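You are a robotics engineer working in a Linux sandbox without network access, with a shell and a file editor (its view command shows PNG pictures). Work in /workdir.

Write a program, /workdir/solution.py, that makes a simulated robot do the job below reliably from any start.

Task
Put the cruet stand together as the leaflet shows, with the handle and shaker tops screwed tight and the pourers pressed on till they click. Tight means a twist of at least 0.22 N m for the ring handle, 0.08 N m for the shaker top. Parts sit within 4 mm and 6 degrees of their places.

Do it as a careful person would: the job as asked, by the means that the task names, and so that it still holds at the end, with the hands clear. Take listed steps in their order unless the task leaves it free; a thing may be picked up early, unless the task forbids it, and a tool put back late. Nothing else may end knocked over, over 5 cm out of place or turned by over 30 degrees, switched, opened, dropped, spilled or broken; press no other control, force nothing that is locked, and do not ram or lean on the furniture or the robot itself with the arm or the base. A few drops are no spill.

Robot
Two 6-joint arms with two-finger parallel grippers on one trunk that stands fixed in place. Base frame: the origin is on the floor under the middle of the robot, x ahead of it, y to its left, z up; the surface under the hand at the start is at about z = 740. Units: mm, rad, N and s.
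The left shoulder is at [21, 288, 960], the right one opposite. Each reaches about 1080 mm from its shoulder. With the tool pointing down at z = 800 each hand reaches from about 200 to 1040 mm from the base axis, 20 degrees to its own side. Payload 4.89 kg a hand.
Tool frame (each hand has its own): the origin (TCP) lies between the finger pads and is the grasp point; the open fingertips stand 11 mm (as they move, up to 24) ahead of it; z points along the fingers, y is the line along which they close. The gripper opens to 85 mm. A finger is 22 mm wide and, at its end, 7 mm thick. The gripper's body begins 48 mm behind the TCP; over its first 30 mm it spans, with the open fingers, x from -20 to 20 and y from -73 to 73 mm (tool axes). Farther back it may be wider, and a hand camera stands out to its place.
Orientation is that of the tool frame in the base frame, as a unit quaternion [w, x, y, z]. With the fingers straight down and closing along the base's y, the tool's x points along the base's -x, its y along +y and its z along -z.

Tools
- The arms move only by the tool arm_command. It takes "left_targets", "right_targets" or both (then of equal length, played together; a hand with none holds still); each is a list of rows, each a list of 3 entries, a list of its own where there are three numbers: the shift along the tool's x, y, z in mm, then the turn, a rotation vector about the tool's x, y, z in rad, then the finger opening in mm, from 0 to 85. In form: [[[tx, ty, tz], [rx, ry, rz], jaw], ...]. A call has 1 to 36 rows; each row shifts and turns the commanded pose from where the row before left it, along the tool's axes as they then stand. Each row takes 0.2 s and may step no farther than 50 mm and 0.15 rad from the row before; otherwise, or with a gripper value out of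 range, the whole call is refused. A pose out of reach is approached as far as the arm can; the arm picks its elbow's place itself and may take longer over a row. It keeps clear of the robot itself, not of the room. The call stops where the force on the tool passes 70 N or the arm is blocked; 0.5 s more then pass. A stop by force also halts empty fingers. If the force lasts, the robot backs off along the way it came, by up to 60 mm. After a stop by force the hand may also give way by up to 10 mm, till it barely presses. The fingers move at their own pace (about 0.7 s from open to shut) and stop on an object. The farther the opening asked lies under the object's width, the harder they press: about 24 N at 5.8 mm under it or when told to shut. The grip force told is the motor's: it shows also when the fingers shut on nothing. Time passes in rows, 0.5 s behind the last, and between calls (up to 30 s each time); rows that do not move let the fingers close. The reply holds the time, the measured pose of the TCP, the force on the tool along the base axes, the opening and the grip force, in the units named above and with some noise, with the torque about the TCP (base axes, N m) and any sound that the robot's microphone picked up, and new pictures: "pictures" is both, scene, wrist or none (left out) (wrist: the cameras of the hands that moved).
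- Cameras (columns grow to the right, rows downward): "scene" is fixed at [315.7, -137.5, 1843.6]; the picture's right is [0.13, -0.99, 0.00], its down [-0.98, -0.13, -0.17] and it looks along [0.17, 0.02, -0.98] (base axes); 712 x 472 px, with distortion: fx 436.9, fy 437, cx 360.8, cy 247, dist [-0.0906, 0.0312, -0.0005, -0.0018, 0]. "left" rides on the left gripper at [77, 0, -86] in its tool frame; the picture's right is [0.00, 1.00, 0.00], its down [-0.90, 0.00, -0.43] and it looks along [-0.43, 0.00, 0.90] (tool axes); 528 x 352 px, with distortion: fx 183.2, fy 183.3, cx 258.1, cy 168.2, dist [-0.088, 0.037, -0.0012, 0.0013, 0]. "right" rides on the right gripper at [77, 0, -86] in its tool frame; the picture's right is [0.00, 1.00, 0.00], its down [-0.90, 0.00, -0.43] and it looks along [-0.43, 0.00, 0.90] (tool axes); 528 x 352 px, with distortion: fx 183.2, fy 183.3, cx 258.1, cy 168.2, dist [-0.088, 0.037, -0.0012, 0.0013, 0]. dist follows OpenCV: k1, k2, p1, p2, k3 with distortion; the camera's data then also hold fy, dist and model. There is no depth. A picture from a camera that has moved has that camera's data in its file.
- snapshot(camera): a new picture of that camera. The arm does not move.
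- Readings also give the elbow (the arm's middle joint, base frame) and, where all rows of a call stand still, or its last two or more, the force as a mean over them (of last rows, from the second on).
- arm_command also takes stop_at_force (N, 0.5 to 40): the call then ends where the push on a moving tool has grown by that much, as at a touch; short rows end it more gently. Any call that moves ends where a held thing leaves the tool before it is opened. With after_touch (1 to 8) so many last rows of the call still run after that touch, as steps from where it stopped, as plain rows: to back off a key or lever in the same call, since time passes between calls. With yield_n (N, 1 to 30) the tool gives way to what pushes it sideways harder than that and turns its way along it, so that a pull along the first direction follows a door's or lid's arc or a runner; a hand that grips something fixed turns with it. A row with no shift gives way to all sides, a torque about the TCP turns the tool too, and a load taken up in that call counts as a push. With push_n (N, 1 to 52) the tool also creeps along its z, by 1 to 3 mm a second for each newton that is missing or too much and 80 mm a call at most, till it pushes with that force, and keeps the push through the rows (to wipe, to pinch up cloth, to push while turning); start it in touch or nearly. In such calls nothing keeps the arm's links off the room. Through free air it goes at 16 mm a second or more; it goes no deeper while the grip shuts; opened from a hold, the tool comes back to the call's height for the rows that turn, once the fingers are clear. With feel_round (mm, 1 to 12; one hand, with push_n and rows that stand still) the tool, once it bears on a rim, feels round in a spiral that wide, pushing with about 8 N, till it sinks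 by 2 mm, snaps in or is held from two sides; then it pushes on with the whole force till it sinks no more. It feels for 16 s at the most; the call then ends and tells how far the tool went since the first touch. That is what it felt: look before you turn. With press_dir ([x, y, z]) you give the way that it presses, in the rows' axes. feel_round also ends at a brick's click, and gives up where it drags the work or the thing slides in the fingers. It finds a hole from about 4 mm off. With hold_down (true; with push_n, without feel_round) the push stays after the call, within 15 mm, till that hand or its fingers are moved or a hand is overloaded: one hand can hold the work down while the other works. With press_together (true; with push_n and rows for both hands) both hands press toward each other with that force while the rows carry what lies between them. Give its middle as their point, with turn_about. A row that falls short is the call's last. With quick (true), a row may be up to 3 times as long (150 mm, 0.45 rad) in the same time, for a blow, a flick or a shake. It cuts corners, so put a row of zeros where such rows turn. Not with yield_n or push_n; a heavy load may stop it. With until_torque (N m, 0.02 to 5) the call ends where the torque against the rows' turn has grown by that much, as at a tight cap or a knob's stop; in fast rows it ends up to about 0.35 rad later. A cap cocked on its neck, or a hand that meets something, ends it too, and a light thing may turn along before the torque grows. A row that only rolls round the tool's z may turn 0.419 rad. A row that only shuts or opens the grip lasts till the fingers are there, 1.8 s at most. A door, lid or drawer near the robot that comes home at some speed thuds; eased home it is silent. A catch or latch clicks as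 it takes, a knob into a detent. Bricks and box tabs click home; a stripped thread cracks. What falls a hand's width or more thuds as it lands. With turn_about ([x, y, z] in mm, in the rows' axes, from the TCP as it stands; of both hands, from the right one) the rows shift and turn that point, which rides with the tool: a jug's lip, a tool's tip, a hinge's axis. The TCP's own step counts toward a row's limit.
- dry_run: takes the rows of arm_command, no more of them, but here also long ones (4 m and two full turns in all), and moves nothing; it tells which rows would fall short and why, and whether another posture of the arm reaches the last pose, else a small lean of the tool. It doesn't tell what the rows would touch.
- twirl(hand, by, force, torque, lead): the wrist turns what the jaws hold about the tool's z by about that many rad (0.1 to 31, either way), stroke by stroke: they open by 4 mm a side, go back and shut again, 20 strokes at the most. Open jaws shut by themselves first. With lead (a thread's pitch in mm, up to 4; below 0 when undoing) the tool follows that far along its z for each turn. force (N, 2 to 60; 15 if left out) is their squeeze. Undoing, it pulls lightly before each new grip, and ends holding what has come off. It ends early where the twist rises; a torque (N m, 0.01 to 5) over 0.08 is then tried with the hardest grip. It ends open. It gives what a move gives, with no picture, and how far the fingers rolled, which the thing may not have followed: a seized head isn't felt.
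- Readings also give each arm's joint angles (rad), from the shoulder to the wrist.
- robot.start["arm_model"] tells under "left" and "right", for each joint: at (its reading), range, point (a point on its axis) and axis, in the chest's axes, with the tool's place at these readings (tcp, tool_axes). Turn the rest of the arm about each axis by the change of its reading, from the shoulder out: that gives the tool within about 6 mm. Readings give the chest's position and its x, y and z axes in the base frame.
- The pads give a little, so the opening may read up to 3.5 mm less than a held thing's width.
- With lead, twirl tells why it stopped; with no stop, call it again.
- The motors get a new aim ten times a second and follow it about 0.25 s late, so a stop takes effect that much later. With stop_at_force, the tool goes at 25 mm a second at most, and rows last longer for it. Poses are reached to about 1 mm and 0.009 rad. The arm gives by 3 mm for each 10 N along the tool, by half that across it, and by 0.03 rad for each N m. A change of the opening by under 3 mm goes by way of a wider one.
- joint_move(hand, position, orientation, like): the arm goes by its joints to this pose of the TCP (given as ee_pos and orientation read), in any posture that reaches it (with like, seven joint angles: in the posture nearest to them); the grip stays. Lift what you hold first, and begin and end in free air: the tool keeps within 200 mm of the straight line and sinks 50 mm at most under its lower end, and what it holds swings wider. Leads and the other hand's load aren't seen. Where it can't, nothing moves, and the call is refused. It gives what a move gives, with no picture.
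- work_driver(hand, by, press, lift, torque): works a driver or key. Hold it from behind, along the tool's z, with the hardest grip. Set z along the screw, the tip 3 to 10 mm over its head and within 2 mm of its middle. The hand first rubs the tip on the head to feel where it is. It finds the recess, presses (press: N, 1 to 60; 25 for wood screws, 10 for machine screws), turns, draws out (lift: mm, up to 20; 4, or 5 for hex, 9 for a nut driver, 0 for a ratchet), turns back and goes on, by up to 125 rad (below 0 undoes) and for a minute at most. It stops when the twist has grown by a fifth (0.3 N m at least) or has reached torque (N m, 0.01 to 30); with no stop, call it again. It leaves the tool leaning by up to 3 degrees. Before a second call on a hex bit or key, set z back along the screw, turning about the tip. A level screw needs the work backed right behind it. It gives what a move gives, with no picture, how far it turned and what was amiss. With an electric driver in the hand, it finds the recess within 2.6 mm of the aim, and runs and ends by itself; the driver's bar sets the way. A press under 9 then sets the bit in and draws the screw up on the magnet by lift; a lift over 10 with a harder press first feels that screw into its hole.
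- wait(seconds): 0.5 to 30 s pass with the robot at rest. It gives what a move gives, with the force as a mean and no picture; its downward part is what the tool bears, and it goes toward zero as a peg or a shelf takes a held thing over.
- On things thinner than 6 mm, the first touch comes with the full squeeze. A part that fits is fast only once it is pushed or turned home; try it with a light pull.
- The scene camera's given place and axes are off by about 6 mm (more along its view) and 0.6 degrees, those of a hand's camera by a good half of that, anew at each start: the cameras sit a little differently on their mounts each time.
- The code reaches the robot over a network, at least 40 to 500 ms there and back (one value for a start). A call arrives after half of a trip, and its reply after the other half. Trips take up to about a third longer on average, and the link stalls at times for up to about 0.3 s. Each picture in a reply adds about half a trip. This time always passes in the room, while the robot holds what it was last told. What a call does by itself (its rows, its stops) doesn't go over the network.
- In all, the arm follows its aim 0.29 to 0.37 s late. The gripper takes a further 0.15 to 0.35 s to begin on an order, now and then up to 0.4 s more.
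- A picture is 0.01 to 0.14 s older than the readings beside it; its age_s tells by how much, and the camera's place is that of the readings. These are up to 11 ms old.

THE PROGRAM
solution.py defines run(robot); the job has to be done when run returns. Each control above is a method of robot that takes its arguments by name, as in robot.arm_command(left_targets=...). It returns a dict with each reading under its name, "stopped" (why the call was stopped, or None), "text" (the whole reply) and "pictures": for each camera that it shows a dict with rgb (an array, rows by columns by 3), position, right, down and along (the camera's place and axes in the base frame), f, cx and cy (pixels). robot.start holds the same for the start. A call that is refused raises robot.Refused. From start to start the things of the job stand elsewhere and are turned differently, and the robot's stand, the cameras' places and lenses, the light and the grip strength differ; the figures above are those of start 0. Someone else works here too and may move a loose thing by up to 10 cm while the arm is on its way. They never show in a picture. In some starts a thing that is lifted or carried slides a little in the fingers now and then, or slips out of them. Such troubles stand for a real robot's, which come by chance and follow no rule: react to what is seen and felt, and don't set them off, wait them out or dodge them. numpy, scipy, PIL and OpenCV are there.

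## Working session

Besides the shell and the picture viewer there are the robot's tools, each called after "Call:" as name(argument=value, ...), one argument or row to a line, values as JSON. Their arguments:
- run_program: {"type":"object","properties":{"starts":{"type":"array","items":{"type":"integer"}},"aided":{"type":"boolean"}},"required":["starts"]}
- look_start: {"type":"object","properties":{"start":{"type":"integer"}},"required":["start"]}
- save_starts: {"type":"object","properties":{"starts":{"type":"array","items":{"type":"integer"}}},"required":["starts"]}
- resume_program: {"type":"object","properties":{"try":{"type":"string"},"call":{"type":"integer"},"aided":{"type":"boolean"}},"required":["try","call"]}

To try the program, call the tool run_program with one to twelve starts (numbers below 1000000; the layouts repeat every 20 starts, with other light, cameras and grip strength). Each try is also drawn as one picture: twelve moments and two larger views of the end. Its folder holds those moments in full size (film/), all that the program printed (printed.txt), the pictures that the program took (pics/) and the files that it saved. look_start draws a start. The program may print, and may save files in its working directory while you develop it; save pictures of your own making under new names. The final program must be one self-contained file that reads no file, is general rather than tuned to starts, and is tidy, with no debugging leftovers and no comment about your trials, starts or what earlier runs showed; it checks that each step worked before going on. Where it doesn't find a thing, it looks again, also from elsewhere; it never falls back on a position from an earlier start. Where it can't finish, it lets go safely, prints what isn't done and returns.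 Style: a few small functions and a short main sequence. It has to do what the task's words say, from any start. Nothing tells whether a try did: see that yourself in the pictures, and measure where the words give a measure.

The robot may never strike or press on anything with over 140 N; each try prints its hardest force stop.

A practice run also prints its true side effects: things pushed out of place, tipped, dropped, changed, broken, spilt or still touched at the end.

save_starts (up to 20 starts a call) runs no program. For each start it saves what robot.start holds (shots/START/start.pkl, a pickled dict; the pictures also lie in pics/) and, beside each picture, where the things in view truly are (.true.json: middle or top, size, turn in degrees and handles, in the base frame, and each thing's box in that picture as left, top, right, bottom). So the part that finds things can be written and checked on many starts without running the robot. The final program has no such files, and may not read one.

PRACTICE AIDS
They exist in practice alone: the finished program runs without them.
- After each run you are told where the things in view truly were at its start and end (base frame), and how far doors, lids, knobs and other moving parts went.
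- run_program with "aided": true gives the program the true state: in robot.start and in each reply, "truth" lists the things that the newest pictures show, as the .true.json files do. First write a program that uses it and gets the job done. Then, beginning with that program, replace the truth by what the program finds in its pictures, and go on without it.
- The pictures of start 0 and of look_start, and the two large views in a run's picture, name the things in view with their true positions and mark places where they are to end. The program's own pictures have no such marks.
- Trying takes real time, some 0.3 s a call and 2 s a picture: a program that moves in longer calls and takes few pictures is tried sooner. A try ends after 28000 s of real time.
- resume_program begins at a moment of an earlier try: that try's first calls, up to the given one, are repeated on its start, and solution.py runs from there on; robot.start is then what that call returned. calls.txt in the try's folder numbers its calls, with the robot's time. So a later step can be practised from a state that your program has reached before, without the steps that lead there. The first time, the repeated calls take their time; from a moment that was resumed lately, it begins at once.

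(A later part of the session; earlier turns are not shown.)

```bash
cd /workdir; cat src/70_room.py
```

```text
# --------------------------------------------------------------------------------------------- the room

@dataclass(eq=False)
class Part(Thing):
    """A part with its place in the stand, the height at which it first meets the stand when lowered,
    what guides it there, and how far it has then still to be screwed down."""
    place: tuple = (0, 0, 0)
    entry: float = 0.0
    guide: str = None
    thread: float = 0.0
    seated: bool = False
    tight: bool = False
    tried: tuple = ()

    @property
    def done(self):
        return self.seated and (self.tight or not self.thread)

    def miss(self, off):
        """How far an offset from its place counts; a part may stand high on its thread till it is tight."""
        return length(off - Z * np.clip(off[2], 0, self.thread * (not self.tight)))


def leaflet_parts():
    """The parts in the order of the leaflet's steps."""
    def part(name, shape, colour, *rest):
        return Part(name, shape, colour, None, (), *rest)

    return [
        part("left coaster", COASTER, "cork", (-CRUET_X, BACK_Y, DECK), 23),
        part("right coaster", COASTER, "cork", (CRUET_X, BACK_Y, DECK), 23),
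        part("gallery", GALLERY, "steel", (0, 0, SHELF), 153),
        part("stem", STEM, "walnut", (0, BACK_Y, 58), 153),
        part("ring handle", HANDLE, "steel", (0, BACK_Y, 143), 153, None, 4),
        part("pot", POT, "yellow", (0, POT_Y, DECK), 56, "gallery"),
        part("liner", LINER, "blue", (0, POT_Y, 25), 74, "pot"),
        part("lid", LID, "yellow", (0, POT_Y, 81), 89, "liner"),
        part("salt shaker", SHAKER, "white", (-SHAKER_X, SHAKER_Y, DECK), 56, "gallery"),
        part("pepper shaker", SHAKER, "black", (SHAKER_X, SHAKER_Y, DECK), 56, "gallery"),
        part("salt top", TOP, "steel", (-SHAKER_X, SHAKER_Y, 82), 90, "salt shaker", 5),
        part("pepper top", TOP, "steel", (SHAKER_X, SHAKER_Y, 82), 90, "pepper shaker", 5),
        part("green cruet", CRUET, "green", (-CRUET_X, BACK_Y, 29), 56, "gallery"),
        part("red cruet", CRUET, "red", (CRUET_X, BACK_Y, 29), 56, "gallery"),
        part("green pourer", POURER, "green", (-CRUET_X, BACK_Y, 121), 131, "green cruet"),
        part("red pourer", POURER, "red", (CRUET_X, BACK_Y, 121), 131, "red cruet")]


# First looks of each hand: x, distance from the middle toward its own side, turn outward and pitch in degrees.
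SURVEY = [(460, 400, 0, -10), (460, 130, 0, -10), (620, 130, 20, -10), (620, 400, 0, -10), (780, 380, 40, 5),
          (780, 200, 0, 5), (740, 130, 70, 20), (740, 20, -40, 10), (720, 60, 0, 40)]
# Large and boldly coloured things are looked for first, so that their edges do not mislead later.
SEARCH_ORDER = [BASE, BOARD, GALLERY, CRUET, POT, LINER, SHAKER, LID, POURER, STEM, HANDLE, TOP, COASTER]
STILL_THERE, FOUND, SURE = 0.4, 0.55, 0.8


class Room:
    """The hands, and what is known of the things."""

    def __init__(self, robot):
        self.hands = [Hand(robot, side) for side in ("left", "right")]
        self.base, self.boards = Thing("base", BASE, "marble"), [Thing("board", BOARD, "slate") for _ in range(2)]
        self.parts = {part.name: part for part in leaflet_parts()}
        self.leaflet, self.walls = Thing("leaflet", LEAFLET), []
        self.area = np.array([[250.0, -570], [1000, 620]])
        self.active = self.measured_by = None

    def things(self, *but):
        but += tuple(hand.part for hand in self.hands)
        return [thing for thing in (self.leaflet, *self.boards, self.base, *self.parts.values())
                if thing.T is not None and thing not in but]

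    def obstacles(self, *but):
        return self.walls + self.things(*but)

    def loose(self, *but):
        return [thing for thing in self.things(*but) if isinstance(thing, Part) and not thing.seated]

    def seat(self, part):
        """Where a part is to end, centred on what guides it."""
        T, guide = self.base.T @ pose(part.place), self.parts.get(part.guide)
        if guide and guide.seated:
            T[:2, 3] = apply(guide.T, np.subtract(part.place, guide.place))[:2]
        return T

    def in_place(self, part):
        return bool(part.miss((part.T - self.seat(part))[:3, 3]) < 3 and lean_of(part.T) < 0.06)

    def exposed(self):
        """The seated parts that nothing holds, so that a falling thing may knock them out of place."""
        return [part for part in self.parts.values() if part.seated
                and (part.shape is LID or part.shape is COASTER and not self.parts["gallery"].seated)]

    def load(self, *things):
        """The seated parts, where the base is among the things."""
        return [part for part in self.parts.values() if part.seated and self.base in things]

    def put(self, thing, T):
        for part in self.load(thing):
            part.T = T @ inverse(thing.T) @ part.T
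        thing.T = T

    def park(self, hand):
        y = np.clip(self.area[1, 1] - 230, 380, 520) if hand.sign > 0 else -480
        hand.travel(pose([420, y, 1090], DOWN), self.obstacles(), 10)

    def use(self, hand):
        """Gets the other hand out of the way."""
        if self.active not in (None, hand):
            self.park(self.active)
        self.active = hand
        for each in self.hands:
            each.shyness = 0.2 * (each is not hand)

    def nearest_hand(self, point):
        return min(self.hands, key=lambda hand: length(point - shoulder(hand.sign)) + 300 * hand.shyness)

    def look(self, hand, point, roll, height=80, target=None):
        """A view of a point from as near as is safe, with about a given roll of the wrist."""
        self.use(hand)
        hand.jaw = hand.jaw if hand.part else 85.0
        inward, options = unit((shoulder(hand.sign) - point) * [1, 1, 0]), []
        for up, back, more in product(range(0, 240, 30), range(0, 200, 45), (0, -0.5, 0.5, -1, 1)):
            T = aimed(point + Z * (height + up) + inward * back, -Z, roll + more, hand.sign)
            x, y, z = apply(inverse(T), point) - hand.mount[:3, 3]
            if -0.1 * z < -x < z and abs(y) < z:
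                sight = np.linspace(point, apply(T, hand.mount[:3, 3]), 50)
                hidden = target is not None and clearance(self.things(target), sight, 1.0).min() < 0
                options.append((up + 0.8 * back + 50 * abs(more) + 120 * hidden, T))
        for _, T in sorted(options, key=lambda option: option[0]):
            balls = hand.balls(T)
            if balls is not None and least_gaps(self.obstacles(), balls).min() > 14 \
                    and risk(T, 25, hand.sign, self.obstacles()) < np.inf:
                hand.travel(T, self.obstacles(), 10)
                return hand.view()
        raise Trouble("there is no place to look from")

    def look_at_ends(self, hand, part):
        """Slanting views of the two ends of a part that lies."""
        views = []
        for along in np.outer([1, -1], unit(part.T[:3, 2] * (X + Y))):
            point = part.middle + along * (part.shape.height / 2 + 35)
            facing = pose(point, np.c_[along, np.cross(along, Z), -Z])
            with suppress(Trouble):
                views.append(self.look(hand, point, roll_of(facing, hand.sign)))
        return views

    def first_looks(self, hand):
        """Flies a hand over its half of the table and calibrates its camera; gives the views and feature points."""
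        self.use(hand)
        views = []
        for x, out, yaw, pitch in SURVEY:
            axes = turn(-Z * hand.sign * yaw * DEG) @ turn(-Y * pitch * DEG) @ DOWN
            hand.move(pose([x, 60 + hand.sign * out, 965], axes))
            views.append(hand.view())
        hand.move(pose([620, 60 + hand.sign * 150, 1010], DOWN))
        hand.mount, points = calibrate(views, hand.mount)
        hand.gain = colour_gain([View(view.picture, view.tool, view.opening, hand.mount) for view in views])
        return [View(view.picture, view.tool, view.opening, hand.mount, hand.gain) for view in views], points

    def survey(self):
        """Finds the table, the walls beside and behind it, the leaflet and all the things."""
        for hand in self.hands:
            hand.move(pose([420, hand.sign * 400, 1090], DOWN))
        self.walls = [Thing("trunk", Shape(Slab((380, 380, 1600), 150)), T=np.eye(4))]
        views, points = zip(*map(self.first_looks, self.hands))
        self.map_out(sum(views, []), np.vstack(points))
        if self.missing():
            self.find(self.missing(), sum(views, []) + self.look_all_over(), self.area)
        if self.base.T is None:
            raise Trouble("the base is not to be seen")

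    def map_out(self, views, points):
        self.leaflet.T, self.area = find_leaflet(views, points), find_table(views)
        middle, size = self.area.mean(0), self.area[1] - self.area[0]
        self.walls += [Thing("table", Shape(Slab((*size + 10, 40))), "wood", pose([*middle, TABLE - 40])),
                       Thing("wall", Shape(Slab((2000, 200, 2000))), T=pose([800, self.area[1, 1] + 108, 0])),
                       Thing("wall", Shape(Slab((200, 2000, 2000))), T=pose([self.area[1, 0] + 108, 0, 0]))]
        self.find(self.missing(), views, self.area)

    def missing(self):
        return [thing for thing in (self.base, *self.boards, *self.parts.values()) if thing.T is None]

    def look_all_over(self):
        low, high = self.area[0] + 170, self.area[1] - 170
        views = []
        for row, y in enumerate(np.linspace(high[1], low[1], 4)):
            for x, roll in zip(np.linspace(low[0], high[0], 3)[::(-1) ** row], (1.2, 0, -1.2)):
                point = np.array([x, y, TABLE])
                with suppress(Trouble):
                    views.append(self.look(self.nearest_hand(point), point, roll, 230))
        return views

    def find(self, wanted, views, area, levels=(TABLE,)):
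        """Searches the views for the wanted things; True where all were found. Others keep the pose they had.
        A handle and a top look much alike, so one that is in doubt waits till the rest have been placed."""
        area = np.clip(area, self.area[0] + 18, self.area[1] - 18)
        fields, lost = {view: view.field for view in views}, sorted(wanted, key=lambda t: SEARCH_ORDER.index(t.shape))
        explain(fields, self.things(*lost, *self.load(*lost)))
        queue = [(thing, SURE if thing.shape in (HANDLE, TOP) and thing is not lost[-1] else FOUND) for thing in lost]
        for thing, least in queue:
            worth, T, others = 0.0, None, self.things(*lost, *self.load(*lost))
            for level in levels:
                if worth < SURE:
                    found = search(laden(thing, self.load(thing)), views, others, fields, area, level)
                    worth, T = found if found[0] > worth else (worth, T)
            if worth > least:
                self.put(thing, self.rested(thing, T, nearest_views(views, apply(T, thing.shape.middle), 5)))
                lost.remove(thing)
                explain(fields, [thing, *self.load(thing)])
            elif least > FOUND:
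                queue.append((thing, FOUND))
        return not lost

    def find_again(self, thing):
        """Looks for a thing round the place where it last was, and then all over the table.
        A part that is nowhere else may stand in its place, where it is harder to make out."""
        if thing.T is not None:
            point = np.array([*thing.middle[:2], TABLE])
            hand = self.active if self.active.part else self.nearest_hand(point)
            views = [self.look(hand, point, roll, 200) for roll in (-2.1, 0, 2.1)]
            if self.review(views, point, 350, thing):
                return
        if self.review(self.look_all_over(), np.array([*self.area.mean(0), TABLE]), 900, thing):
            return
        if isinstance(thing, Part):
            point = apply(self.seat(thing), thing.shape.middle)
            if self.seen_in_place(thing, [self.look(self.nearest_hand(point), point, roll) for roll in (-2, 0, 2)]):
                return
        raise Trouble(f"the {thing.name} is not to be found")

    def review(self, views, point, radius, wanted=None):
        """Checks the things round a point and searches for those that have moved; True where the wanted is found."""
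        lost, before = [wanted] * (wanted is not None), wanted and wanted.T
        for thing in [self.base, *self.loose()]:
            near = nearest_views(views, thing.middle, 3)
            if thing is not wanted and near and length(thing.middle - point) < radius:
                worth, count = merit(thing, thing.T, near, self.things(thing))
                if count > 50 and worth < STILL_THERE and not self.confirm(thing, near):
                    lost.append(thing)
        if self.base in lost:
            self.measured_by = None
        if lost:
            levels = TABLE + np.unique([0, DECK, SHELF, wanted.place[2]] if isinstance(wanted, Part) else [0])
            self.find(lost, views, point[:2] + np.array([[-1], [1]]) * (radius + 110), levels)
        return wanted is not None and wanted.T is not before

    def rested(self, thing, T, views):
        """Puts a fitted pose the right way round, straight where it nearly is, and on what lies just under it."""
        T = right_way_round(thing, T, views, self.things(thing))
        if thing.shape is GALLERY:
            flat = laid_flat(GALLERY, T, [board for board in self.boards if board.T is not None])
            return flat if length(apply(flat, GALLERY.points) - apply(T, GALLERY.points)).mean() < 3.5 else T
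        if lean_of(T) < 0.11:
            T = fit(thing.shape, upright(T, thing.shape.middle), views, self.things(thing), (2, 2, 2, 0, 0, 0.02),
                    (1.3, 1, 0.7))
        elif thing.shape is HANDLE and lean_of(T) > 1:
            T = T @ spin(np.arctan(-T[2, 0] / T[2, 1]))
            T = fit(HANDLE, T, views, self.things(thing), (3, 3, 3, 0.03, 0.1, 0.01), frame=T)
        ground = [other for other in self.obstacles(thing)
                  if other.colour == "wood" or other.shape is BOARD is not thing.shape]
        gap = clearance(ground, apply(T, thing.shape.points)).min()
        return shifted(T, -Z * gap) if gap < 4.5 else T

    def confirm(self, thing, views):
        """Fits a thing to fresh views; False where they, or the last of them, do not show it near its pose."""
        others = self.things(thing)
        slack = (4, 4, 0.5, 0, 0, 0.05) if thing is self.base else (4, 4, 3, 0.1, 0.1, 0.05)
        T = fit(thing.shape, thing.T, views, others, slack)
        latest, count = merit(thing, T, views[-1:], others)
        if merit(thing, T, views, others)[0] < STILL_THERE or count > 40 and latest < 0.8 * STILL_THERE:
            return False
        self.put(thing, self.rested(thing, T, views))
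        return True

    def make_sure(self, part, views):
        """Confirms a part in close views; where they leave a doubt, it is searched for in them afresh."""
        if self.confirm(part, views) and merit(part, part.T, views, self.things(part))[0] > SURE:
            return True
        return self.find([part], views, part.middle[:2] + np.array([[-45], [45]])) \
            or part.shape is COASTER and self.confirm(part, views)

    def measure_stand(self, hand, fresh=()):
        """Measures the stand and the seated parts from two sides; gives the fresh parts that are not in place."""
        for _ in range(3):
            views = [self.look(hand, apply(self.base.T, DECK * Z), roll, 140)
                     for roll in sorted((-1.5, 1.5), key=lambda roll: abs(roll - hand.roll))]
            if self.confirm(self.base, views):
                break
            self.find_again(self.base)
        else:
            raise Trouble("the base is not to be seen")
        self.measured_by = hand
        guides = [part.guide for part in self.parts.values() if not part.seated]
        watched = [part for part in self.parts.values() if part in fresh or part.seated and part.name in guides]
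        return [part for part in watched if not self.seen_in_place(part, views) and part in fresh]

    def seen_in_place(self, part, views):
        """Whether the views show a part in its place rather than near it or not at all; notes its play."""
        def worth(T):
            return merit(part, T, views, others)[0] - 0.04 * part.miss(T[:3, 3] - seat)

        others, seat = self.things(part), self.seat(part)[:3, 3]
        base = fit(BASE, self.base.T, views, self.things(self.base), (0, 0, 3, 0, 0, 0), (1.3, 1))
        seat[2] += base[2, 3] - self.base.T[2, 3]
        T = standing(self.base.T, seat)
        if part.shape is HANDLE:
            T = max((T @ spin(angle) for angle in np.arange(18) * np.pi / 18), key=worth)
        slack = (3, 3, 3, 0, 0, 0.05 if part.shape is HANDLE else 0.01)
        T = max(T, *(fit(part.shape, T, views, others, slack, r) for r in ((1.3, 1), (4, 3, 2, 1.3, 1))), key=worth)
        if part.miss(T[:3, 3] - seat) > 4 or worth(T) < (0.8 * STILL_THERE if part.shape is SHAKER else FOUND):
            return False
        play = (T[:3, 3] - seat) * (X + Y)
        part.T = pose(self.seat(part)[:3, 3] + play * np.interp(length(play), [1.2, 3], [0.8, 0]), T[:3, :3])
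        return True

    def free_spots(self, part):
        """Flat, free places to stand a part on, the handiest first and well apart."""
        grid = floor_grid(self.area[0] + 110, self.area[1] - 110, 20, TABLE).reshape(-1, 3)
        t, radius = np.arange(16) * np.pi / 8, max(part.shape.girth, part.shape.height / 2)
        rim = grid[:, None] + np.c_[np.cos(t), np.sin(t), 0 * t] * (radius + 12) + 4 * Z
        on = clearance([board for board in self.boards if board.T is not None], rim) < 0
        grid[on.all(1), 2] += MAT
        others = [thing for thing in self.things(part) if thing.shape is not BOARD]
        room = clearance(others, grid + 10 * Z, 200.0) - radius
        cost = 0.3 * length(grid - part.middle) + length(grid - [560, self.base.T[1, 3], TABLE]) \
            - 4 * np.minimum(room, 90)
        cost[(on.any(1) & ~on.all(1)) | (room < 30)] = np.inf
        while np.isfinite(cost.min()):
            spot = grid[cost.argmin()]
            cost[length(grid - spot) < 110] = np.inf
            yield pose(spot)
```

```bash
cd /workdir; cat src/80_job.py
```

```text
# --------------------------------------------------------------------------------- picking and placing

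def pick_up(room, part, plan):
    """Looks at a part from two sides and lifts it; False where it no longer lies as planned."""
    hand, planned = plan.hand, part.T @ plan.hold
    roll, rise = roll_of(planned, hand.sign), rise_clear(part, part.T, plan.hold)
    views = room.look_at_ends(hand, part) if 1 < lean_of(part.T) < 2.5 else []
    views.append(room.look(hand, part.middle, roll - np.copysign(1.5, roll), 80, part))
    hand.jaw = float(plan.opening)
    hand.travel(shifted(planned, Z * rise), room.obstacles(), 3)
    views.append(hand.view())
    if not room.make_sure(part, views):
        print(f"The {part.name} is not where it was seen; looking for it.")
        part.refuted += (part.middle,)
        room.find_again(part)
        return False
    room.review(views, part.middle, 200)
    T = part.T @ plan.hold
    if length((T - planned)[:3, 3]) > 12 or angle_between(T, planned) > 0.25 \
            or risk(T, plan.opening, hand.sign, room.obstacles(), rise) == np.inf:
        return False
    part.tried += (plan,)
    hand.settle(shifted(T, Z * rise), 1.2)
    if hand.move(T, step=4, stop_at_force=8):
        raise Trouble(f"the fingers met something on their way to the {part.name}")
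    hand.settle(T, 1)
    hand.set_jaw(0)
    if abs(hand.opening - plan.grip.width) > 4:
        raise Trouble(f"the fingers closed to {hand.opening:.0f} mm on the {part.name}")
    miss = inverse(T) @ hand.T
    plan.hold = plan.hold @ pose(miss[:3, 3] * (X + Z), turn(turn_vector(miss[:3, :3]) * Y))
    hand.part, hand.plan = part, plan
    hand.move(shifted(hand.T, Z * rise), step=12)
    return True


def check_hold(hand, views):
    """Notes where the views agree that the held part has slid along its axis or swung between the fingers."""
    part, believed = hand.part, inverse(hand.plan.hold)
    if not hand.holds():
        raise Trouble(f"the {part.name} has left the fingers")
    views = [View(view.picture, np.eye(4), view.opening, hand.mount, hand.gain) for view in views]
    pads = pose(Z * 14, np.c_[np.cross(Y, believed[:3, 2]), Y, believed[:3, 2]])
    T = fit(part.shape, believed, views, (), (0.15, 0.3, 4, 0.002, 0.05, 0.002), (5, 3, 2, 1.3, 1), pads)
    gains = [merit(part, T, [view], ())[0] - merit(part, believed, [view], ())[0] for view in views]
    slid = length(apply(T, part.shape.points) - apply(believed, part.shape.points)).mean()
    if slid > 2 and min(gains) > 0.12 and np.mean(gains) > 0.24:
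        print(f"The {part.name} has slid in the fingers.")
        hand.plan.hold = inverse(T)


def tool_at(hand, seat, height=0.0):
    """The pose of the tool when its part is at a height over a seat."""
    return seat @ pose(Z * height) @ spin(hand.plan.twist) @ hand.plan.attitude @ hand.plan.hold


def lower(hand, seat):
    """Lowers the held part by feel to its seat or its thread, feeling round where it lands on a rim."""
    part, up, high = hand.part, seat[:3, 2], np.inf
    goal, near = tool_at(hand, seat, part.thread), np.clip((part.entry - part.place[2]) / 3, 2, 5)
    for attempt in range(7):
        hand.move(shifted(goal, -4 * up), step=1.5, stop_at_force=10 if attempt else 6)
        before, high = high, (hand.T - goal)[:3, 3] @ up
        if high > 2 and before - high < 1:
            if high < near:
                return
            hand.pause(2, push_n=8, feel_round=4, press_dir=list(-up @ hand.T[:3, :3]))
            high = (hand.T - goal)[:3, 3] @ up
            goal = shifted(hand.T, -high * up)
        if high < 2:
            return
    raise Trouble(f"the {part.name} does not go down to its place")


def let_go(hand, seat):
    """Opens the fingers and lifts them off the part."""
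    part, plan = hand.part, hand.plan
    part.T, hand.part = standing(hand.T @ inverse(plan.attitude @ plan.hold), seat[:3, 3]) @ plan.attitude, None
    hand.set_jaw(plan.grip.release)
    hand.move(shifted(hand.T, Z * rise_clear(part, part.T, plan.hold)), step=12)


def set_down(room, hand, spot):
    hand.travel(tool_at(hand, spot, 90), room.obstacles(), 10)
    views = [hand.view()]
    hand.move(tool_at(hand, spot, 25), step=12)
    check_hold(hand, views + [hand.view()])
    hand.move(tool_at(hand, spot, 15))
    hand.move(tool_at(hand, spot, -6), step=1.5, stop_at_force=4)
    hand.part.tried = ()
    let_go(hand, spot)


def set_aside(room, part):
    """Stands a part on a free spot, or else lays it there; False where no hand can get at it."""
    ways = (False, True) if lean_of(part.T) > 1 and part.shape in SIDE_GRIPS else (False,)
    for lay, spot in product(ways, islice(room.free_spots(part), 4)):
        grips = GRIPS[part.shape] + (SIDE_GRIPS[part.shape] if lay else [])
        plan = plan_move(part, spot, room.hands, room.obstacles(part), 40, grips, lay)
        if plan:
            print(f"{'Laying' if lay else 'Standing'} the {part.name} on a free spot.")
            if pick_up(room, part, plan):
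                set_down(room, plan.hand, spot)
            return True
    return False


def resting_on(room, part):
    """A loose part that leans on a part or lies over it, if there is one."""
    above = (part.points[::3] + Z * np.arange(6, 100, 6)[:, None, None]).reshape(-1, 3)
    for other in room.loose(part):
        leans = 0.15 < lean_of(other.T) < 1.2 and other.middle[2] > part.middle[2] - 5 \
            and other.shape.height > 2 * other.shape.girth and clearance([other], part.points).min() < 3
        if leans or clearance([other], above).min() < -1:
            return other
    return None


def put_in(room, part, plan):
    """Carries the held part over its place, makes sure of the stand and the hold, and lowers it."""
    hand, entry = plan.hand, part.entry - part.place[2]
    screwing = part.thread and plan.grip.straight
    if screwing:
        first, last = free_rolls(room, hand, part, plan.hold, plan.grip.release)
        plan.twist += roll_of(tool_at(hand, room.seat(part)), hand.sign) - first
    for _ in range(2):
        hand.travel(hand.lifted(tool_at(hand, room.seat(part), entry + 40), CRUISE), room.obstacles(), 4)
        views = [hand.view()]
        if merit(room.base, room.base.T, views, room.things(room.base))[0] > STILL_THERE:
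            break
        room.measure_stand(hand)
    seat = room.seat(part)
    hand.travel(tool_at(hand, seat, entry + 25), room.obstacles(), 4)
    check_hold(hand, views + [hand.view()])
    if hand.move(tool_at(hand, seat, entry + 5), step=4, stop_at_force=8):
        raise Trouble(f"the {part.name} met something over its place")
    hand.settle(tool_at(hand, seat, entry + 5))
    hand.heard = ""
    lower(hand, seat)
    if screwing:
        hand.twist(last - hand.roll, 0.14, push_n=5)
    if part.shape is POURER:
        press_pourer(hand)
    let_go(hand, seat)


# ------------------------------------------------------------------------------------------ fastening

def free_rolls(room, hand, part, hold, opening):
    """The longest range of the wrist's roll, up to half a turn, over which the hand is free at a part's place."""
    T, things = room.seat(part) @ hold, room.obstacles(part, room.parts.get(part.guide))
    best, first = (0.0, 0.0), None
    for roll in np.arange(-2.6, 2.61, 0.1):
        balls = placed_balls(rolled(T, roll, hand.sign), opening, hand.sign, 10)
        if balls is None or least_gaps(things, balls).min() < 2.5:
            first = None
            continue
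        first = roll if first is None else first
        if min(roll - first, np.pi) > best[1] - best[0]:
            best = (first, min(roll, first + np.pi))
    if best[1] - best[0] < 0.6:
        raise Trouble(f"there is no room to turn the {part.name}")
    return best


def reach_round(room, hand, T, opening):
    """Opens the fingers and takes them to a pose round a part on the stand."""
    if length((T - hand.T)[:3, 3]) > 10:
        hand.travel(shifted(T, Z * 40), room.obstacles())
        hand.set_jaw(opening)
        if hand.move(T, step=4, stop_at_force=8):
            raise Trouble("the fingers met something on their way down")
    else:
        hand.set_jaw(opening)
        hand.twist(roll_of(T, hand.sign) - hand.roll, 0.3)
    hand.settle(T, 1)


def close_on(hand, width, jaw=0):
    hand.set_jaw(jaw)
    if abs(hand.opening - max(width, jaw)) > 4.5:
        raise Trouble(f"the fingers closed to {hand.opening:.0f} mm instead of {width}")


def twist_reaches(hand, torque):
    """Turns on in small steps; True once the twist has stayed over a torque."""
    felt = [0.0, 0.0]
    while hand.roll < 2.75 and len(felt) < 22:
        hand.twist(0.035, 1)
        felt.append(hand.moment[2])
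        if np.mean(felt[-3:]) > torque or min(felt[-2:]) > torque + 0.04:
            return True
        if len(felt) > 7 and np.mean(felt[-5:]) < 0.05:
            break
    return False


def screw_handle(room, hand, part):
    """Turns the ring between the fingers like a key, half a turn at a time, and grips it to make it tight."""
    flat = grip_at(pose(Z * 30), 6, 0, 6)
    for stroke in range(16):
        T = part.T @ flat
        reach_round(room, hand, rolled(T, (roll_of(T, hand.sign) + 2.2) % np.pi - 2.2, hand.sign), 58)
        close_on(hand, 6, 8 if stroke else 0)
        tight = hand.twist(2.0 - hand.roll, 0.14, until_torque=0.12, **({} if stroke else {"push_n": 4}))
        if tight:
            hand.set_jaw(0)
            tight = twist_reaches(hand, 0.29)
        part.T = standing(hand.T @ inverse(flat), part.T[:3, 3])
        if tight:
            hand.set_jaw(30)
            return hand.move(shifted(hand.T, Z * 50), step=12)
    raise Trouble("the ring handle does not get tight")


def screw_top(room, hand, part):
    """Runs a top down its thread. The shaker then turns along, so the last turn is made pressing it on the base."""
    around = grip_at(pose(Z * 9), 35, 0, 4.5)
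    first, last = free_rolls(room, hand, part, around, 44)
    for _ in range(int(11 / (last - first)) + 1):
        reach_round(room, hand, rolled(room.seat(part) @ around, first, hand.sign), 44)
        close_on(hand, 35)
        hand.twist(last - hand.roll, 0.14, push_n=7)
    hand.set_jaw(44)
    for _ in range(4):
        if press_and_turn(room, hand, part, 0.1):
            return
    raise Trouble(f"the {part.name} does not get tight")


def press_and_turn(room, hand, part, torque):
    """Presses the fingertips on a top's dome and turns; True once the twist has stayed over a torque."""
    dome = grip_at(pose(Z * 13), 22, 0, 0)
    T, felt = room.seat(part) @ dome, []
    first, last = free_rolls(room, hand, part, dome, 26)
    hand.move(shifted(hand.T, Z * (T[2, 3] + 12 - hand.T[2, 3])), step=12)
    hand.jaw = 22.0
    over = rolled(shifted(T, Z * 12), first, hand.sign)
    hand.move(over)
    hand.settle(over)
    hand.move(over @ pose(Z * 16), step=0.8, stop_at_force=4)
    for push in (15, 25, 25, 32) + (37,) * 8:
        back = (np.r_[(T - hand.T)[:2, 3], 0] @ hand.T[:3, :3], swing(hand.T[:3, 2], T[:3, 2]) @ hand.T[:3, :3])
        hand.send([back] + [(STILL, Z * min(0.045, (last - first) / 50) * (push > 20))] * 5, push_n=push)
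        felt += [hand.moment[2]] * (push > 30)
        tight = len(felt) > 3 and np.mean(felt[-5:]) > torque
        if tight or hand.opening > 28 or hand.roll > last - 0.22:
            break
    hand.move(shifted(hand.T, Z * 15), step=4)
    hand.move(shifted(hand.T, Z * 20))
    return tight


def press_pourer(hand):
    """Pushes the held pourer till it clicks."""
    for push in (6, 10, 14):
        if "snap" in hand.heard or "click" in hand.heard:
            return
        hand.pause(5, push_n=push, press_dir=list(-Z @ hand.T[:3, :3]))
    if "snap" not in hand.heard and "click" not in hand.heard:
        raise Trouble(f"the {hand.part.name} does not click")


# ---------------------------------------------------------------------------------------------- the job

def plan_step(room, part):
    """The plan that takes a part straight to its place, or None after something was moved to make that possible."""
    if part.T is None:
        room.find_again(part)
    blocker = resting_on(room, part)
    if blocker and set_aside(room, blocker):
        return None
    if lean_of(part.T) < 0.18 or part.shape is HANDLE:
        grips = [grip for grip in GRIPS[part.shape] if grip.straight or part.shape is not TOP]
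        plan = plan_move(part, room.seat(part), room.hands, room.obstacles(part), part.entry - part.place[2] + 15,
                         grips, free=part.shape is not GALLERY)
        if plan:
            return plan
    gaps = {other: clearance([other], part.points).min() for other in room.loose(part)}
    for each in [part] + [other for other in sorted(gaps, key=gaps.get) if gaps[other] < 45]:
        if set_aside(room, each):
            return None
    raise Trouble(f"no hand can get at the {part.name}")


def locate(room, part):
    """Finds a part that has gone astray; it may have come to rest in its place."""
    part.seated = False
    room.find_again(part)
    part.seated = room.in_place(part) and (part.tight or part.shape is not POURER)
    part.tight &= part.seated


def verify(room, parts):
    """Measures the stand and looks for those of the parts that are not seen in their places."""
    for part in room.measure_stand(room.active, parts):
        print(f"The {part.name} is not seen in its place; looking for it.")
        locate(room, part)


def bring(room, part):
    """One attempt to bring a part to its place."""
    plan = plan_step(room, part)
    if plan and room.measured_by is not plan.hand:
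        room.measure_stand(plan.hand)
    if plan and pick_up(room, part, plan):
        put_in(room, part, plan)
        part.seated, part.tight = True, part.shape is POURER
        verify(room, [part])


def fasten(room, part):
    hand = room.nearest_hand(part.middle)
    if room.measured_by is not hand:
        room.measure_stand(hand)
    (screw_handle if part.shape is HANDLE else screw_top)(room, hand, part)
    part.tight = True
    if room.measure_stand(hand, [part]):
        part.tight = False
        raise Trouble(f"the {part.name} is tight but not down in its place")


def free_hand(room):
    """Sets down what the hand holds, or opens it and lifts it; gives the part that it has lost, if any."""
    hand = room.active
    hand.pause()
    if hand.holds():
        hand.move(shifted(hand.T, Z * 20), step=5)
        for spot in islice(room.free_spots(hand.part), 12):
            cost, hand.plan.twist = best_twist(hand.plan, spot, room.obstacles(), 40)
            if cost < np.inf:
                return set_down(room, hand, spot)
        raise Trouble(f"there is no place to set the {hand.part.name} down")
    lost, hand.part = hand.part, None
    if lost:
        lost.T = pose([*hand.T[:2, 3], TABLE])
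    hand.set_jaw(min(85, hand.opening + 9))
    hand.move(shifted(hand.T, Z * 30), step=8)
    return lost


def recover(room, part):
    """Frees the hand after trouble, finds the part again and checks the stand."""
    lost, room.measured_by = free_hand(room), None
    if lost or not part.seated:
        locate(room, lost or part)
    verify(room, room.exposed() + [part] * part.seated)


def to_do(room):
    return [part for part in room.parts.values() if not part.done]


def assemble(room):
    """Works on the first part that is not done, and tries again after trouble."""
    attempts, troubled = Counter(), None
    while to_do(room):
        part = to_do(room)[0]
        attempts[part] += 1
        if attempts[part] > 24:
            raise Trouble(f"the {part.name} could not be put in place")
        try:
            if troubled:
                recover(room, troubled)
                troubled = None
            else:
                (fasten if part.seated else bring)(room, part)
        except Trouble as trouble:
            print(f"Trouble: {trouble}.")
            troubled = troubled or part
            attempts[part, str(trouble)] += 1
            if attempts[part, str(trouble)] > 3:
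                raise
        if part.done:
            print(f"The {part.name} is in place.")


def run(robot):
    room = Room(robot)
    try:
        room.survey()
        assemble(room)
    except (Trouble, robot.Refused) as trouble:
        print(f"Giving up: {trouble}. Not done:", ", ".join(part.name for part in to_do(room)))
        with suppress(Trouble, robot.Refused):
            free_hand(room)
    with suppress(Trouble):
        room.park(room.active)
```

```bash
cd /workdir; cat src/30_views.py src/45_find.py
```

```text
# ------------------------------------------------------------------------------------------- pictures

WOOD = np.array([186, 146, 96])
# Redness, yellowness and brightness of each colour once the table is scaled to WOOD, and how much they vary.
COLOURS = {
    "wood": ((0.22, 0.48, 4.9), (0.06, 0.13, 0.6)), "slate": ((0, 0.01, 4.8), (0.04, 0.05, 0.35)),
    "marble": ((0.04, 0.1, 5.4), (0.05, 0.07, 0.3)), "steel": ((0.04, 0.08, 5), (0.07, 0.12, 0.6)),
    "cork": ((0.26, 0.54, 5.1), (0.04, 0.06, 0.3)), "walnut": ((0.27, 0.56, 4.45), (0.08, 0.13, 0.35)),
    "white": ((0.07, 0.12, 5.2), (0.06, 0.1, 0.35)), "black": ((0.08, 0.12, 3.7), (0.13, 0.25, 0.6)),
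    "red": ((0.8, 0.55, 4.45), (0.25, 0.25, 0.5)), "green": ((-0.25, 0.47, 4.5), (0.16, 0.22, 0.5)),
    "yellow": ((0.25, 1.3, 4.8), (0.12, 0.45, 0.6)), "blue": ((0.05, -0.6, 4.2), (0.2, 0.45, 0.6))}


def read(image, pixels):
    """The image's values at pixels of any shape."""
    flat = np.float32(pixels.reshape(-1, 2))
    rows = np.resize(flat, (len(flat) // 256 + 1, 256, 2))
    values = cv2.remap(image, rows, None, cv2.INTER_LINEAR, borderMode=cv2.BORDER_REPLICATE)
    return values.reshape(-1, *image.shape[2:])[:len(flat)].reshape(pixels.shape[:-1] + image.shape[2:])


def blur(image, sigma):
    return cv2.GaussianBlur(image, (0, 0), sigma)


def likeness(tints, colour):
    """From 1 where a tint is that colour down to 0."""
    mean, spread = COLOURS[colour]
    return 1 / (1 + (length((tints - mean) / spread) / 1.5) ** 4)


def telltale(tints, colour):
    """Below one where tints speak against white, black or blue, which glossy sides make much alike."""
    light, blue = np.median(tints[:, 2]) - 4.6, -0.2 - np.percentile(tints[:, 1], 30)
    return np.interp({"white": light, "black": min(-light, -blue), "blue": blue}.get(colour, 0), [-0.15, 0], [0.3, 1])


def edge_field(lab):
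    """Edge strength from 0 to 1 times the cosine and sine of twice the direction across the edge."""
    dx, dy = (cv2.Sobel(lab, -1, *order, scale=1 / 8) * np.float32([1, 1.3, 1.3]) for order in ((1, 0), (0, 1)))
    field = np.dstack([(dx * dx - dy * dy).sum(2), 2 * (dx * dy).sum(2)]) / (0.035 * lab[..., :1] + 1.5) ** 2
    return field / (1 + length(field))[..., None]


class View:
    """A picture from a hand camera, with the tool's pose, the camera's mount on it and its colour gains."""

    def __init__(self, picture, tool, opening, mount, gain=1.0):
        self.picture, self.tool, self.opening = picture, tool, opening
        self.rgb, self.warp = picture["rgb"], np.array(picture["dist"], float)
        self.lens = np.array([[picture["f"], 0, picture["cx"]], [0, picture["fy"], picture["cy"]], [0, 0, 1]])
        self.lab = blur(cv2.cvtColor(np.float32(self.rgb / 255), cv2.COLOR_RGB2Lab), 0.6)
        red, green, blue = np.log(np.float32(self.rgb * gain + 12)).transpose(2, 0, 1)
        self.tint = np.dstack([red - green, (red + green) / 2 - blue, (red + green + blue) / 3])
        self.T = tool @ mount
        self.eye = self.T[:3, 3]
        self.open = self.mask(opening)
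        self.plain = np.ones_like(self.open)
        self.field = edge_field(self.lab) * self.open[..., None]

    def project(self, points):
        p = np.float32(self.T[:3, :3].T @ points.reshape(-1, 3).T - (self.eye @ self.T[:3, :3])[:, None])
        x, y = np.minimum(np.maximum(p[:2] / np.maximum(p[2], 1e-3), -2.5), 2.5)
        (k1, k2, p1, p2), ((fx, _, cx), (_, fy, cy)) = self.warp[:4].tolist(), self.lens[:2].tolist()
        r = x * x + y * y
        grow = 1 + r * (k1 + k2 * r) + 2 * (p1 * y + p2 * x)
        pixels = np.stack([(x * grow + p2 * r) * fx + cx, (y * grow + p1 * r) * fy + cy], -1)
        return pixels.reshape(points.shape[:-1] + (2,))

    def rays(self, pixels):
        """Directions in the camera's own axes."""
        flat = cv2.undistortPointsIter(np.float64(pixels).reshape(-1, 1, 2), self.lens, self.warp, None, None,
                                       (cv2.TERM_CRITERIA_COUNT, 12, 0))[:, 0]
        return unit(np.c_[flat, np.ones(len(flat))])

    def cover(self, mask, points):
        """Clears the part of a mask that the points span."""
        points = points[unit(points - self.eye) @ self.T[:3, 2] > 0.1]
        if len(points):
            cv2.fillConvexPoly(mask, cv2.convexHull(np.int32(np.rint(self.project(points)))), 0)

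    def mask(self, opening):
        """One where the picture shows the room, zero on the gripper and along the border."""
        mask = np.pad(np.ones(np.subtract(self.rgb.shape[:2], 6), np.uint8), 3)
        balls = hand_balls(round(opening))[0]
        t = np.arange(12)[:, None] * np.pi / 6
        for middle, radius in zip(apply(self.tool, balls[:, :3]), balls[:, 3]):
            ray = unit(middle - self.eye)
            side = unit(np.cross(ray, self.T[:3, 0]))
            if ray @ self.T[:3, 2] > 0.2:
                self.cover(mask, middle + (radius * 1.1 + 1) * (side * np.cos(t) + np.cross(ray, side) * np.sin(t)))
        return mask

    def shows(self, points):
        return read(self.open, self.project(points)) > 0

    def pixel_size(self, points):
        return length(points - self.eye) / self.lens[0, 0]

    def edge_match(self, field, points, across, shifts=0):
        """How well an edge field bears out an edge through each point, from -1 to 1."""
        along = np.cross(across, unit(points - self.eye))
        x, y = unit(self.project(points + along) - self.project(points - along)).T
        return (read(field, self.project(points + shifts)) * np.c_[y * y - x * x, -2 * x * y]).sum(-1)


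SIGHT = np.r_[1.5:20:1.5, 20:60:2.5, 60:150:4]


def seen_edges(shape, T, view, others=(), most=1500):
    """The edges of a shape that a view shows, not counting those hidden by itself or by other things."""
    eye = apply(inverse(T), view.eye)
    points, across = shape.edges(eye)
    free = np.flatnonzero(view.shows(apply(T, points)))
    free = free[::len(free) // most + 1]
    points, across = points[free], across[free]
    lines = (points + 0.4 * across)[:, None] + unit(eye - points)[:, None] * SIGHT[SIGHT < 2 * shape.reach, None]
    free = shape.distance(lines).min(1) > -0.15
    points, across = apply(T, points[free]), across[free] @ T[:3, :3].T
    lines = points[:, None] + unit(view.eye - points)[:, None] * SIGHT[1:, None]
    free = clearance(others, lines, 1.0).min(1) > -0.15
    return points[free], across[free]


def contrast(view, points, across, offsets):
    """How strongly the colour changes across edges, from 0 to 1, at offsets given in pixels."""
    step = across * view.pixel_size(points)[:, None]
    middle = view.project(points)
    pixels = middle[:, None] + (view.project(points + step) - middle)[:, None] * offsets[:, None]
    half = (view.project(points + step * 0.6) - middle)[:, None]
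    a, b = read(view.lab, pixels - half), read(view.lab, pixels + half)
    change = length((a - b) * [1, 1.3, 1.3]) / (0.02 * (a[..., 0] + b[..., 0]) + 2)
    return change / (1 + change)


def fit(shape, T, views, others=(), slack=(5, 5, 5, 0.1, 0.1, 0.1), reaches=(3, 2, 1.3, 1), frame=None):
    """Moves a pose till the shape's edges lie on those in the views. The slack tells how freely it may move along
    and turn about the axes of a frame; without one, those of the room at the shape's middle."""
    free = np.kron(np.eye(2), np.eye(3) if frame is None else frame[:3, :3]) * slack
    offsets, moved = np.arange(-7, 7.1, 0.5), np.zeros(6)
    for reach in reaches:
        middle, rows, strength = apply(T, shape.middle) if frame is None else frame[:3, 3], [], []
        for view in views:
            points, across = seen_edges(shape, T, view, others)
            rows.append(np.c_[across, np.cross(points - middle, across)] @ free / view.pixel_size(points)[:, None])
            strength.append(contrast(view, points, across, offsets))
        rows, strength = np.vstack(rows), np.vstack(strength)
        left, centre, right = strength[:, :-2], strength[:, 1:-1], strength[:, 2:]
        peak = (centre >= left) & (centre > right)
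        where = offsets[1:-1] + peak * 0.25 * (left - right) / np.minimum(left - 2 * centre + right, -1e-6)
        step = np.zeros(6)
        for _ in range(6):
            belief = peak * centre ** 2 * np.exp(-0.5 * ((where - (rows @ step)[:, None]) / reach) ** 2)
            weight = belief.sum(1) / (belief.sum(1) + 0.1)
            aim = (belief * where).sum(1) / (belief.sum(1) + 1e-9)
            pull = rows.T * weight * 0.3 / reach ** 2
            step = np.linalg.solve(pull @ rows + np.eye(6), pull @ aim - moved)
        moved += step
        change = free @ step
        T = pose(middle + change[:3], turn(change[3:])) @ pose(-middle) @ T
    return T


# -------------------------------------------------------------------------------------- finding things

def nearest_views(views, point, count):
    useful = [view for view in views if view.shows(point[None])[0] and 110 < length(view.eye - point) < 650]
    return sorted(useful, key=lambda view: length(view.eye - point))[:count]


def rests(shape, fallen):
    """Turns in which a shape may be at rest: standing, or else leaning or lying."""
    if fallen:
        return [turn(Z * heading) @ turn(X * lean * DEG) for lean in shape.falls
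                for heading in np.linspace(0, 2 * np.pi, 8 if lean < 45 else 18 if lean < 180 else 1, endpoint=False)]
    return [turn(Z * heading * DEG) for heading in shape.headings]


def likely_spots(thing, views, fields, grid, allowed, heights, radius):
    """The places where a thing's colour and edges that belong to nothing else come together, best first."""
    def mean(value):
        return allowed * sum(floor_map(views, grid + Z * z, value) for z in heights)

    size = max(radius / 3, 6) / length(grid[1, 0] - grid[0, 0])
    hope = blur(mean(lambda view, pixels: likeness(read(view.tint, pixels), thing.colour)), size)
    if thing.shape not in (BOARD, BASE):
        edges = mean(lambda view, pixels: length(read(fields[view], pixels)) * (0.2 + 0.8 * read(view.plain, pixels)))
        hope *= blur(edges, 1.5 * size) ** 2
    peaks = (hope == cv2.dilate(hope, np.ones((7, 7)))) & allowed & (hope > 0)
    return grid[peaks][np.argsort(-hope[peaks])]


def scan(shape, turns, spot, views, fields, radius):
    """Tries a shape in each turn at many places round a spot; gives the best score and pose of each turn."""
    step = np.clip(radius / 14.5, 2.5, 6)
    soft = [blur(fields[view], step / 2.2) for view in views]
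    shifts = np.vstack([floor_grid((-7 * step,) * 2, (7.1 * step,) * 2, step, z).reshape(-1, 3)
                        for z in ((0, MAT) if step < 4 else (MAT / 2,))])
    for axes in turns:
        T = pose([*(spot - axes @ shape.middle)[:2], spot[2] - (shape.points @ axes[2]).min()], axes)
        score = np.zeros(len(shifts))
        for view, field in zip(views, soft):
            points, across = seen_edges(shape, T, view, most=80)
            score += view.edge_match(field, points, across, shifts[:, None]).sum(1) / (len(points) + 8)
        yield score.max() / max(len(views), 2.5), shifted(T, shifts[score.argmax()])


def merit(thing, T, views, others, fields=None):
    """About one where the views show a thing's edges and colour at a pose, and how many edges they can show."""
    edge, tints = [], [np.zeros((1, 3))]
    for view in views:
        points, across = seen_edges(thing.shape, T, view, others)
        edge += list(view.edge_match(view.field if fields is None else fields[view], points, across))
        tints.append(read(view.tint, view.project(points - across * 2.5 * view.pixel_size(points)[:, None])))
    count, tints = len(edge) + 10, np.vstack(tints)
    match = min(1.0, likeness(tints, thing.colour).sum() / count / 0.35) ** 0.5 * telltale(tints, thing.colour)
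    return sum(edge) / count / thing.shape.sharpness * match, len(edge)


def flipped(shape, T):
    return T @ pose(shape.middle, turn(X * np.pi)) @ pose(-shape.middle)


def hollowness(shape, T, views):
    """Above zero where near views show an inner edge and a dark inside at the mouth of a cup."""
    t = np.arange(36) * np.pi / 18
    mouth, ring = apply(T, Z * shape.height), np.c_[np.cos(t), np.sin(t), 0 * t] @ T[:3, :3].T
    lip, total = mouth + (shape.girth - 3.3) * ring, 0.0
    for view in views:
        facing = unit(view.eye - mouth) @ T[:3, 2]
        if facing > 0.4 and view.shows(mouth[None])[0] and view.pixel_size(mouth) < 1.4:
            rim, inside = (np.median(read(view.tint, view.project(mouth + radius * ring))[:, 2])
                           for radius in (shape.girth - 2, shape.girth / 2.5))
            total += view.edge_match(view.field, lip, ring).mean() - 0.6 * facing + 0.2 * (rim - inside - 0.38)
    return total


def right_way_round(thing, T, views, others):
    """A fitted pose, or the same end for end where the views speak for that."""
    def support(T):
        worth, count = merit(thing, T, views, others)
        return hollowness(shape, T, views) if shape in (POT, LINER) else \
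            (worth - (0.5 if shape is SHAKER else 0.75)) * count

    shape = thing.shape
    close = all(view.pixel_size(T[:3, 3]) < 1.4 for view in views)
    if shape in (POT, LINER, SHAKER) or shape is TOP and close or lean_of(T) > 1 and shape not in (STEM, TOP):
        return max(T, fit(shape, flipped(shape, T), views, others), key=support)
    return T


def explain(fields, things):
    """Takes the edges of these things out of the views' edge fields, and notes where the leaflet's print is."""
    for view in fields:
        keep = np.ones_like(view.open)
        for thing in things:
            if thing.colour is None:
                view.cover(view.plain, thing.points)
            else:
                for pixel in np.int32(np.rint(view.project(seen_edges(thing.shape, thing.T, view)[0]))):
                    cv2.circle(keep, pixel, 2, 0, -1)
        fields[view] = fields[view] * keep[..., None]


def laid_flat(shape, T, boards):
    """The pose in which a flat thing lies, with its middle as low as the table and the boards let it."""
    T = upright(T, shape.middle)
    middle, feet = apply(T, shape.middle), apply(T, shape.points[shape.points[:, 2] < 0.1]) * (X + Y)
    ground = TABLE + MAT * (clearance(boards, feet + Z * (TABLE + MAT / 2)) < 0)
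    slope_x, slope_y, z = linprog(Z, -(feet - middle * (X + Y) + Z), -ground, bounds=(None, None)).x
    return pose([*middle[:2], z + shape.middle[2]], turn([slope_y, -slope_x, 0]) @ T[:3, :3]) @ pose(-shape.middle)


def could_rest(points, others):
    """Whether a thing with these points neither floats nor sticks in the table or in another thing."""
    low, gaps = points[:, 2].min() - TABLE, clearance(others, points, 10.0)
    return low > -8 and (low < MAT + 8 or gaps.min() < 5) and np.mean(gaps < -2) < 0.05


def search(thing, views, others, fields, area, level=TABLE):
    """The best merit and pose for a thing that rests at about a level within an area."""
    shape, grid, best = thing.shape, floor_grid(*area, 5, level), (0.0, None)
    solid = [other for other in others if other.shape is not BOARD or shape is BOARD]
    allowed = clearance(solid, grid + 12 * Z, 10.0) > 0
    if level > TABLE:
        allowed &= clearance(solid, grid, 30.0) < 30
    for fallen in (False, True)[:1 + bool(shape.falls)]:
        turns, tried, radius = rests(shape, fallen), [], shape.reach if fallen else shape.girth
        heights = [12] if fallen or shape.girth > 50 else np.arange(10, shape.height + 5, 25)
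        spots = likely_spots(thing, views, fields, grid, allowed, heights, radius)[:3 + 60 // (len(turns) + 2)]
        for spot in spots:
            found = scan(shape, turns, spot, nearest_views(views, spot + 15 * Z, 4), fields, radius)
            tried += sorted(found, key=lambda pair: -pair[0])[:3]
        last = [thing.T] * (thing.T is not None and not fallen)
        for T in last + [T for _, T in sorted(tried, key=lambda pair: -pair[0])[:5]]:
            near = nearest_views(views, apply(T, shape.middle), 5)
            T = fit(shape, T, near, others, (6, 6, 4, 0.15, 0.15, 0.1), (3, 2, 2, 1.3, 1)) if near else T
            middle = apply(T, shape.middle)
            if (np.clip(middle[:2], *area) == middle[:2]).all() and could_rest(apply(T, shape.points), solid):
                worth = merit(thing, T, near, others, fields)[0] * (1 - 0.08 * min(lean_of(T), 2))
                worth *= 0.75 ** sum(length(middle - place) < 25 for place in thing.refuted)
                best = max(best, (worth, T), key=lambda pair: pair[0])
            if best[0] > 0.85:
                return best
    return best
```

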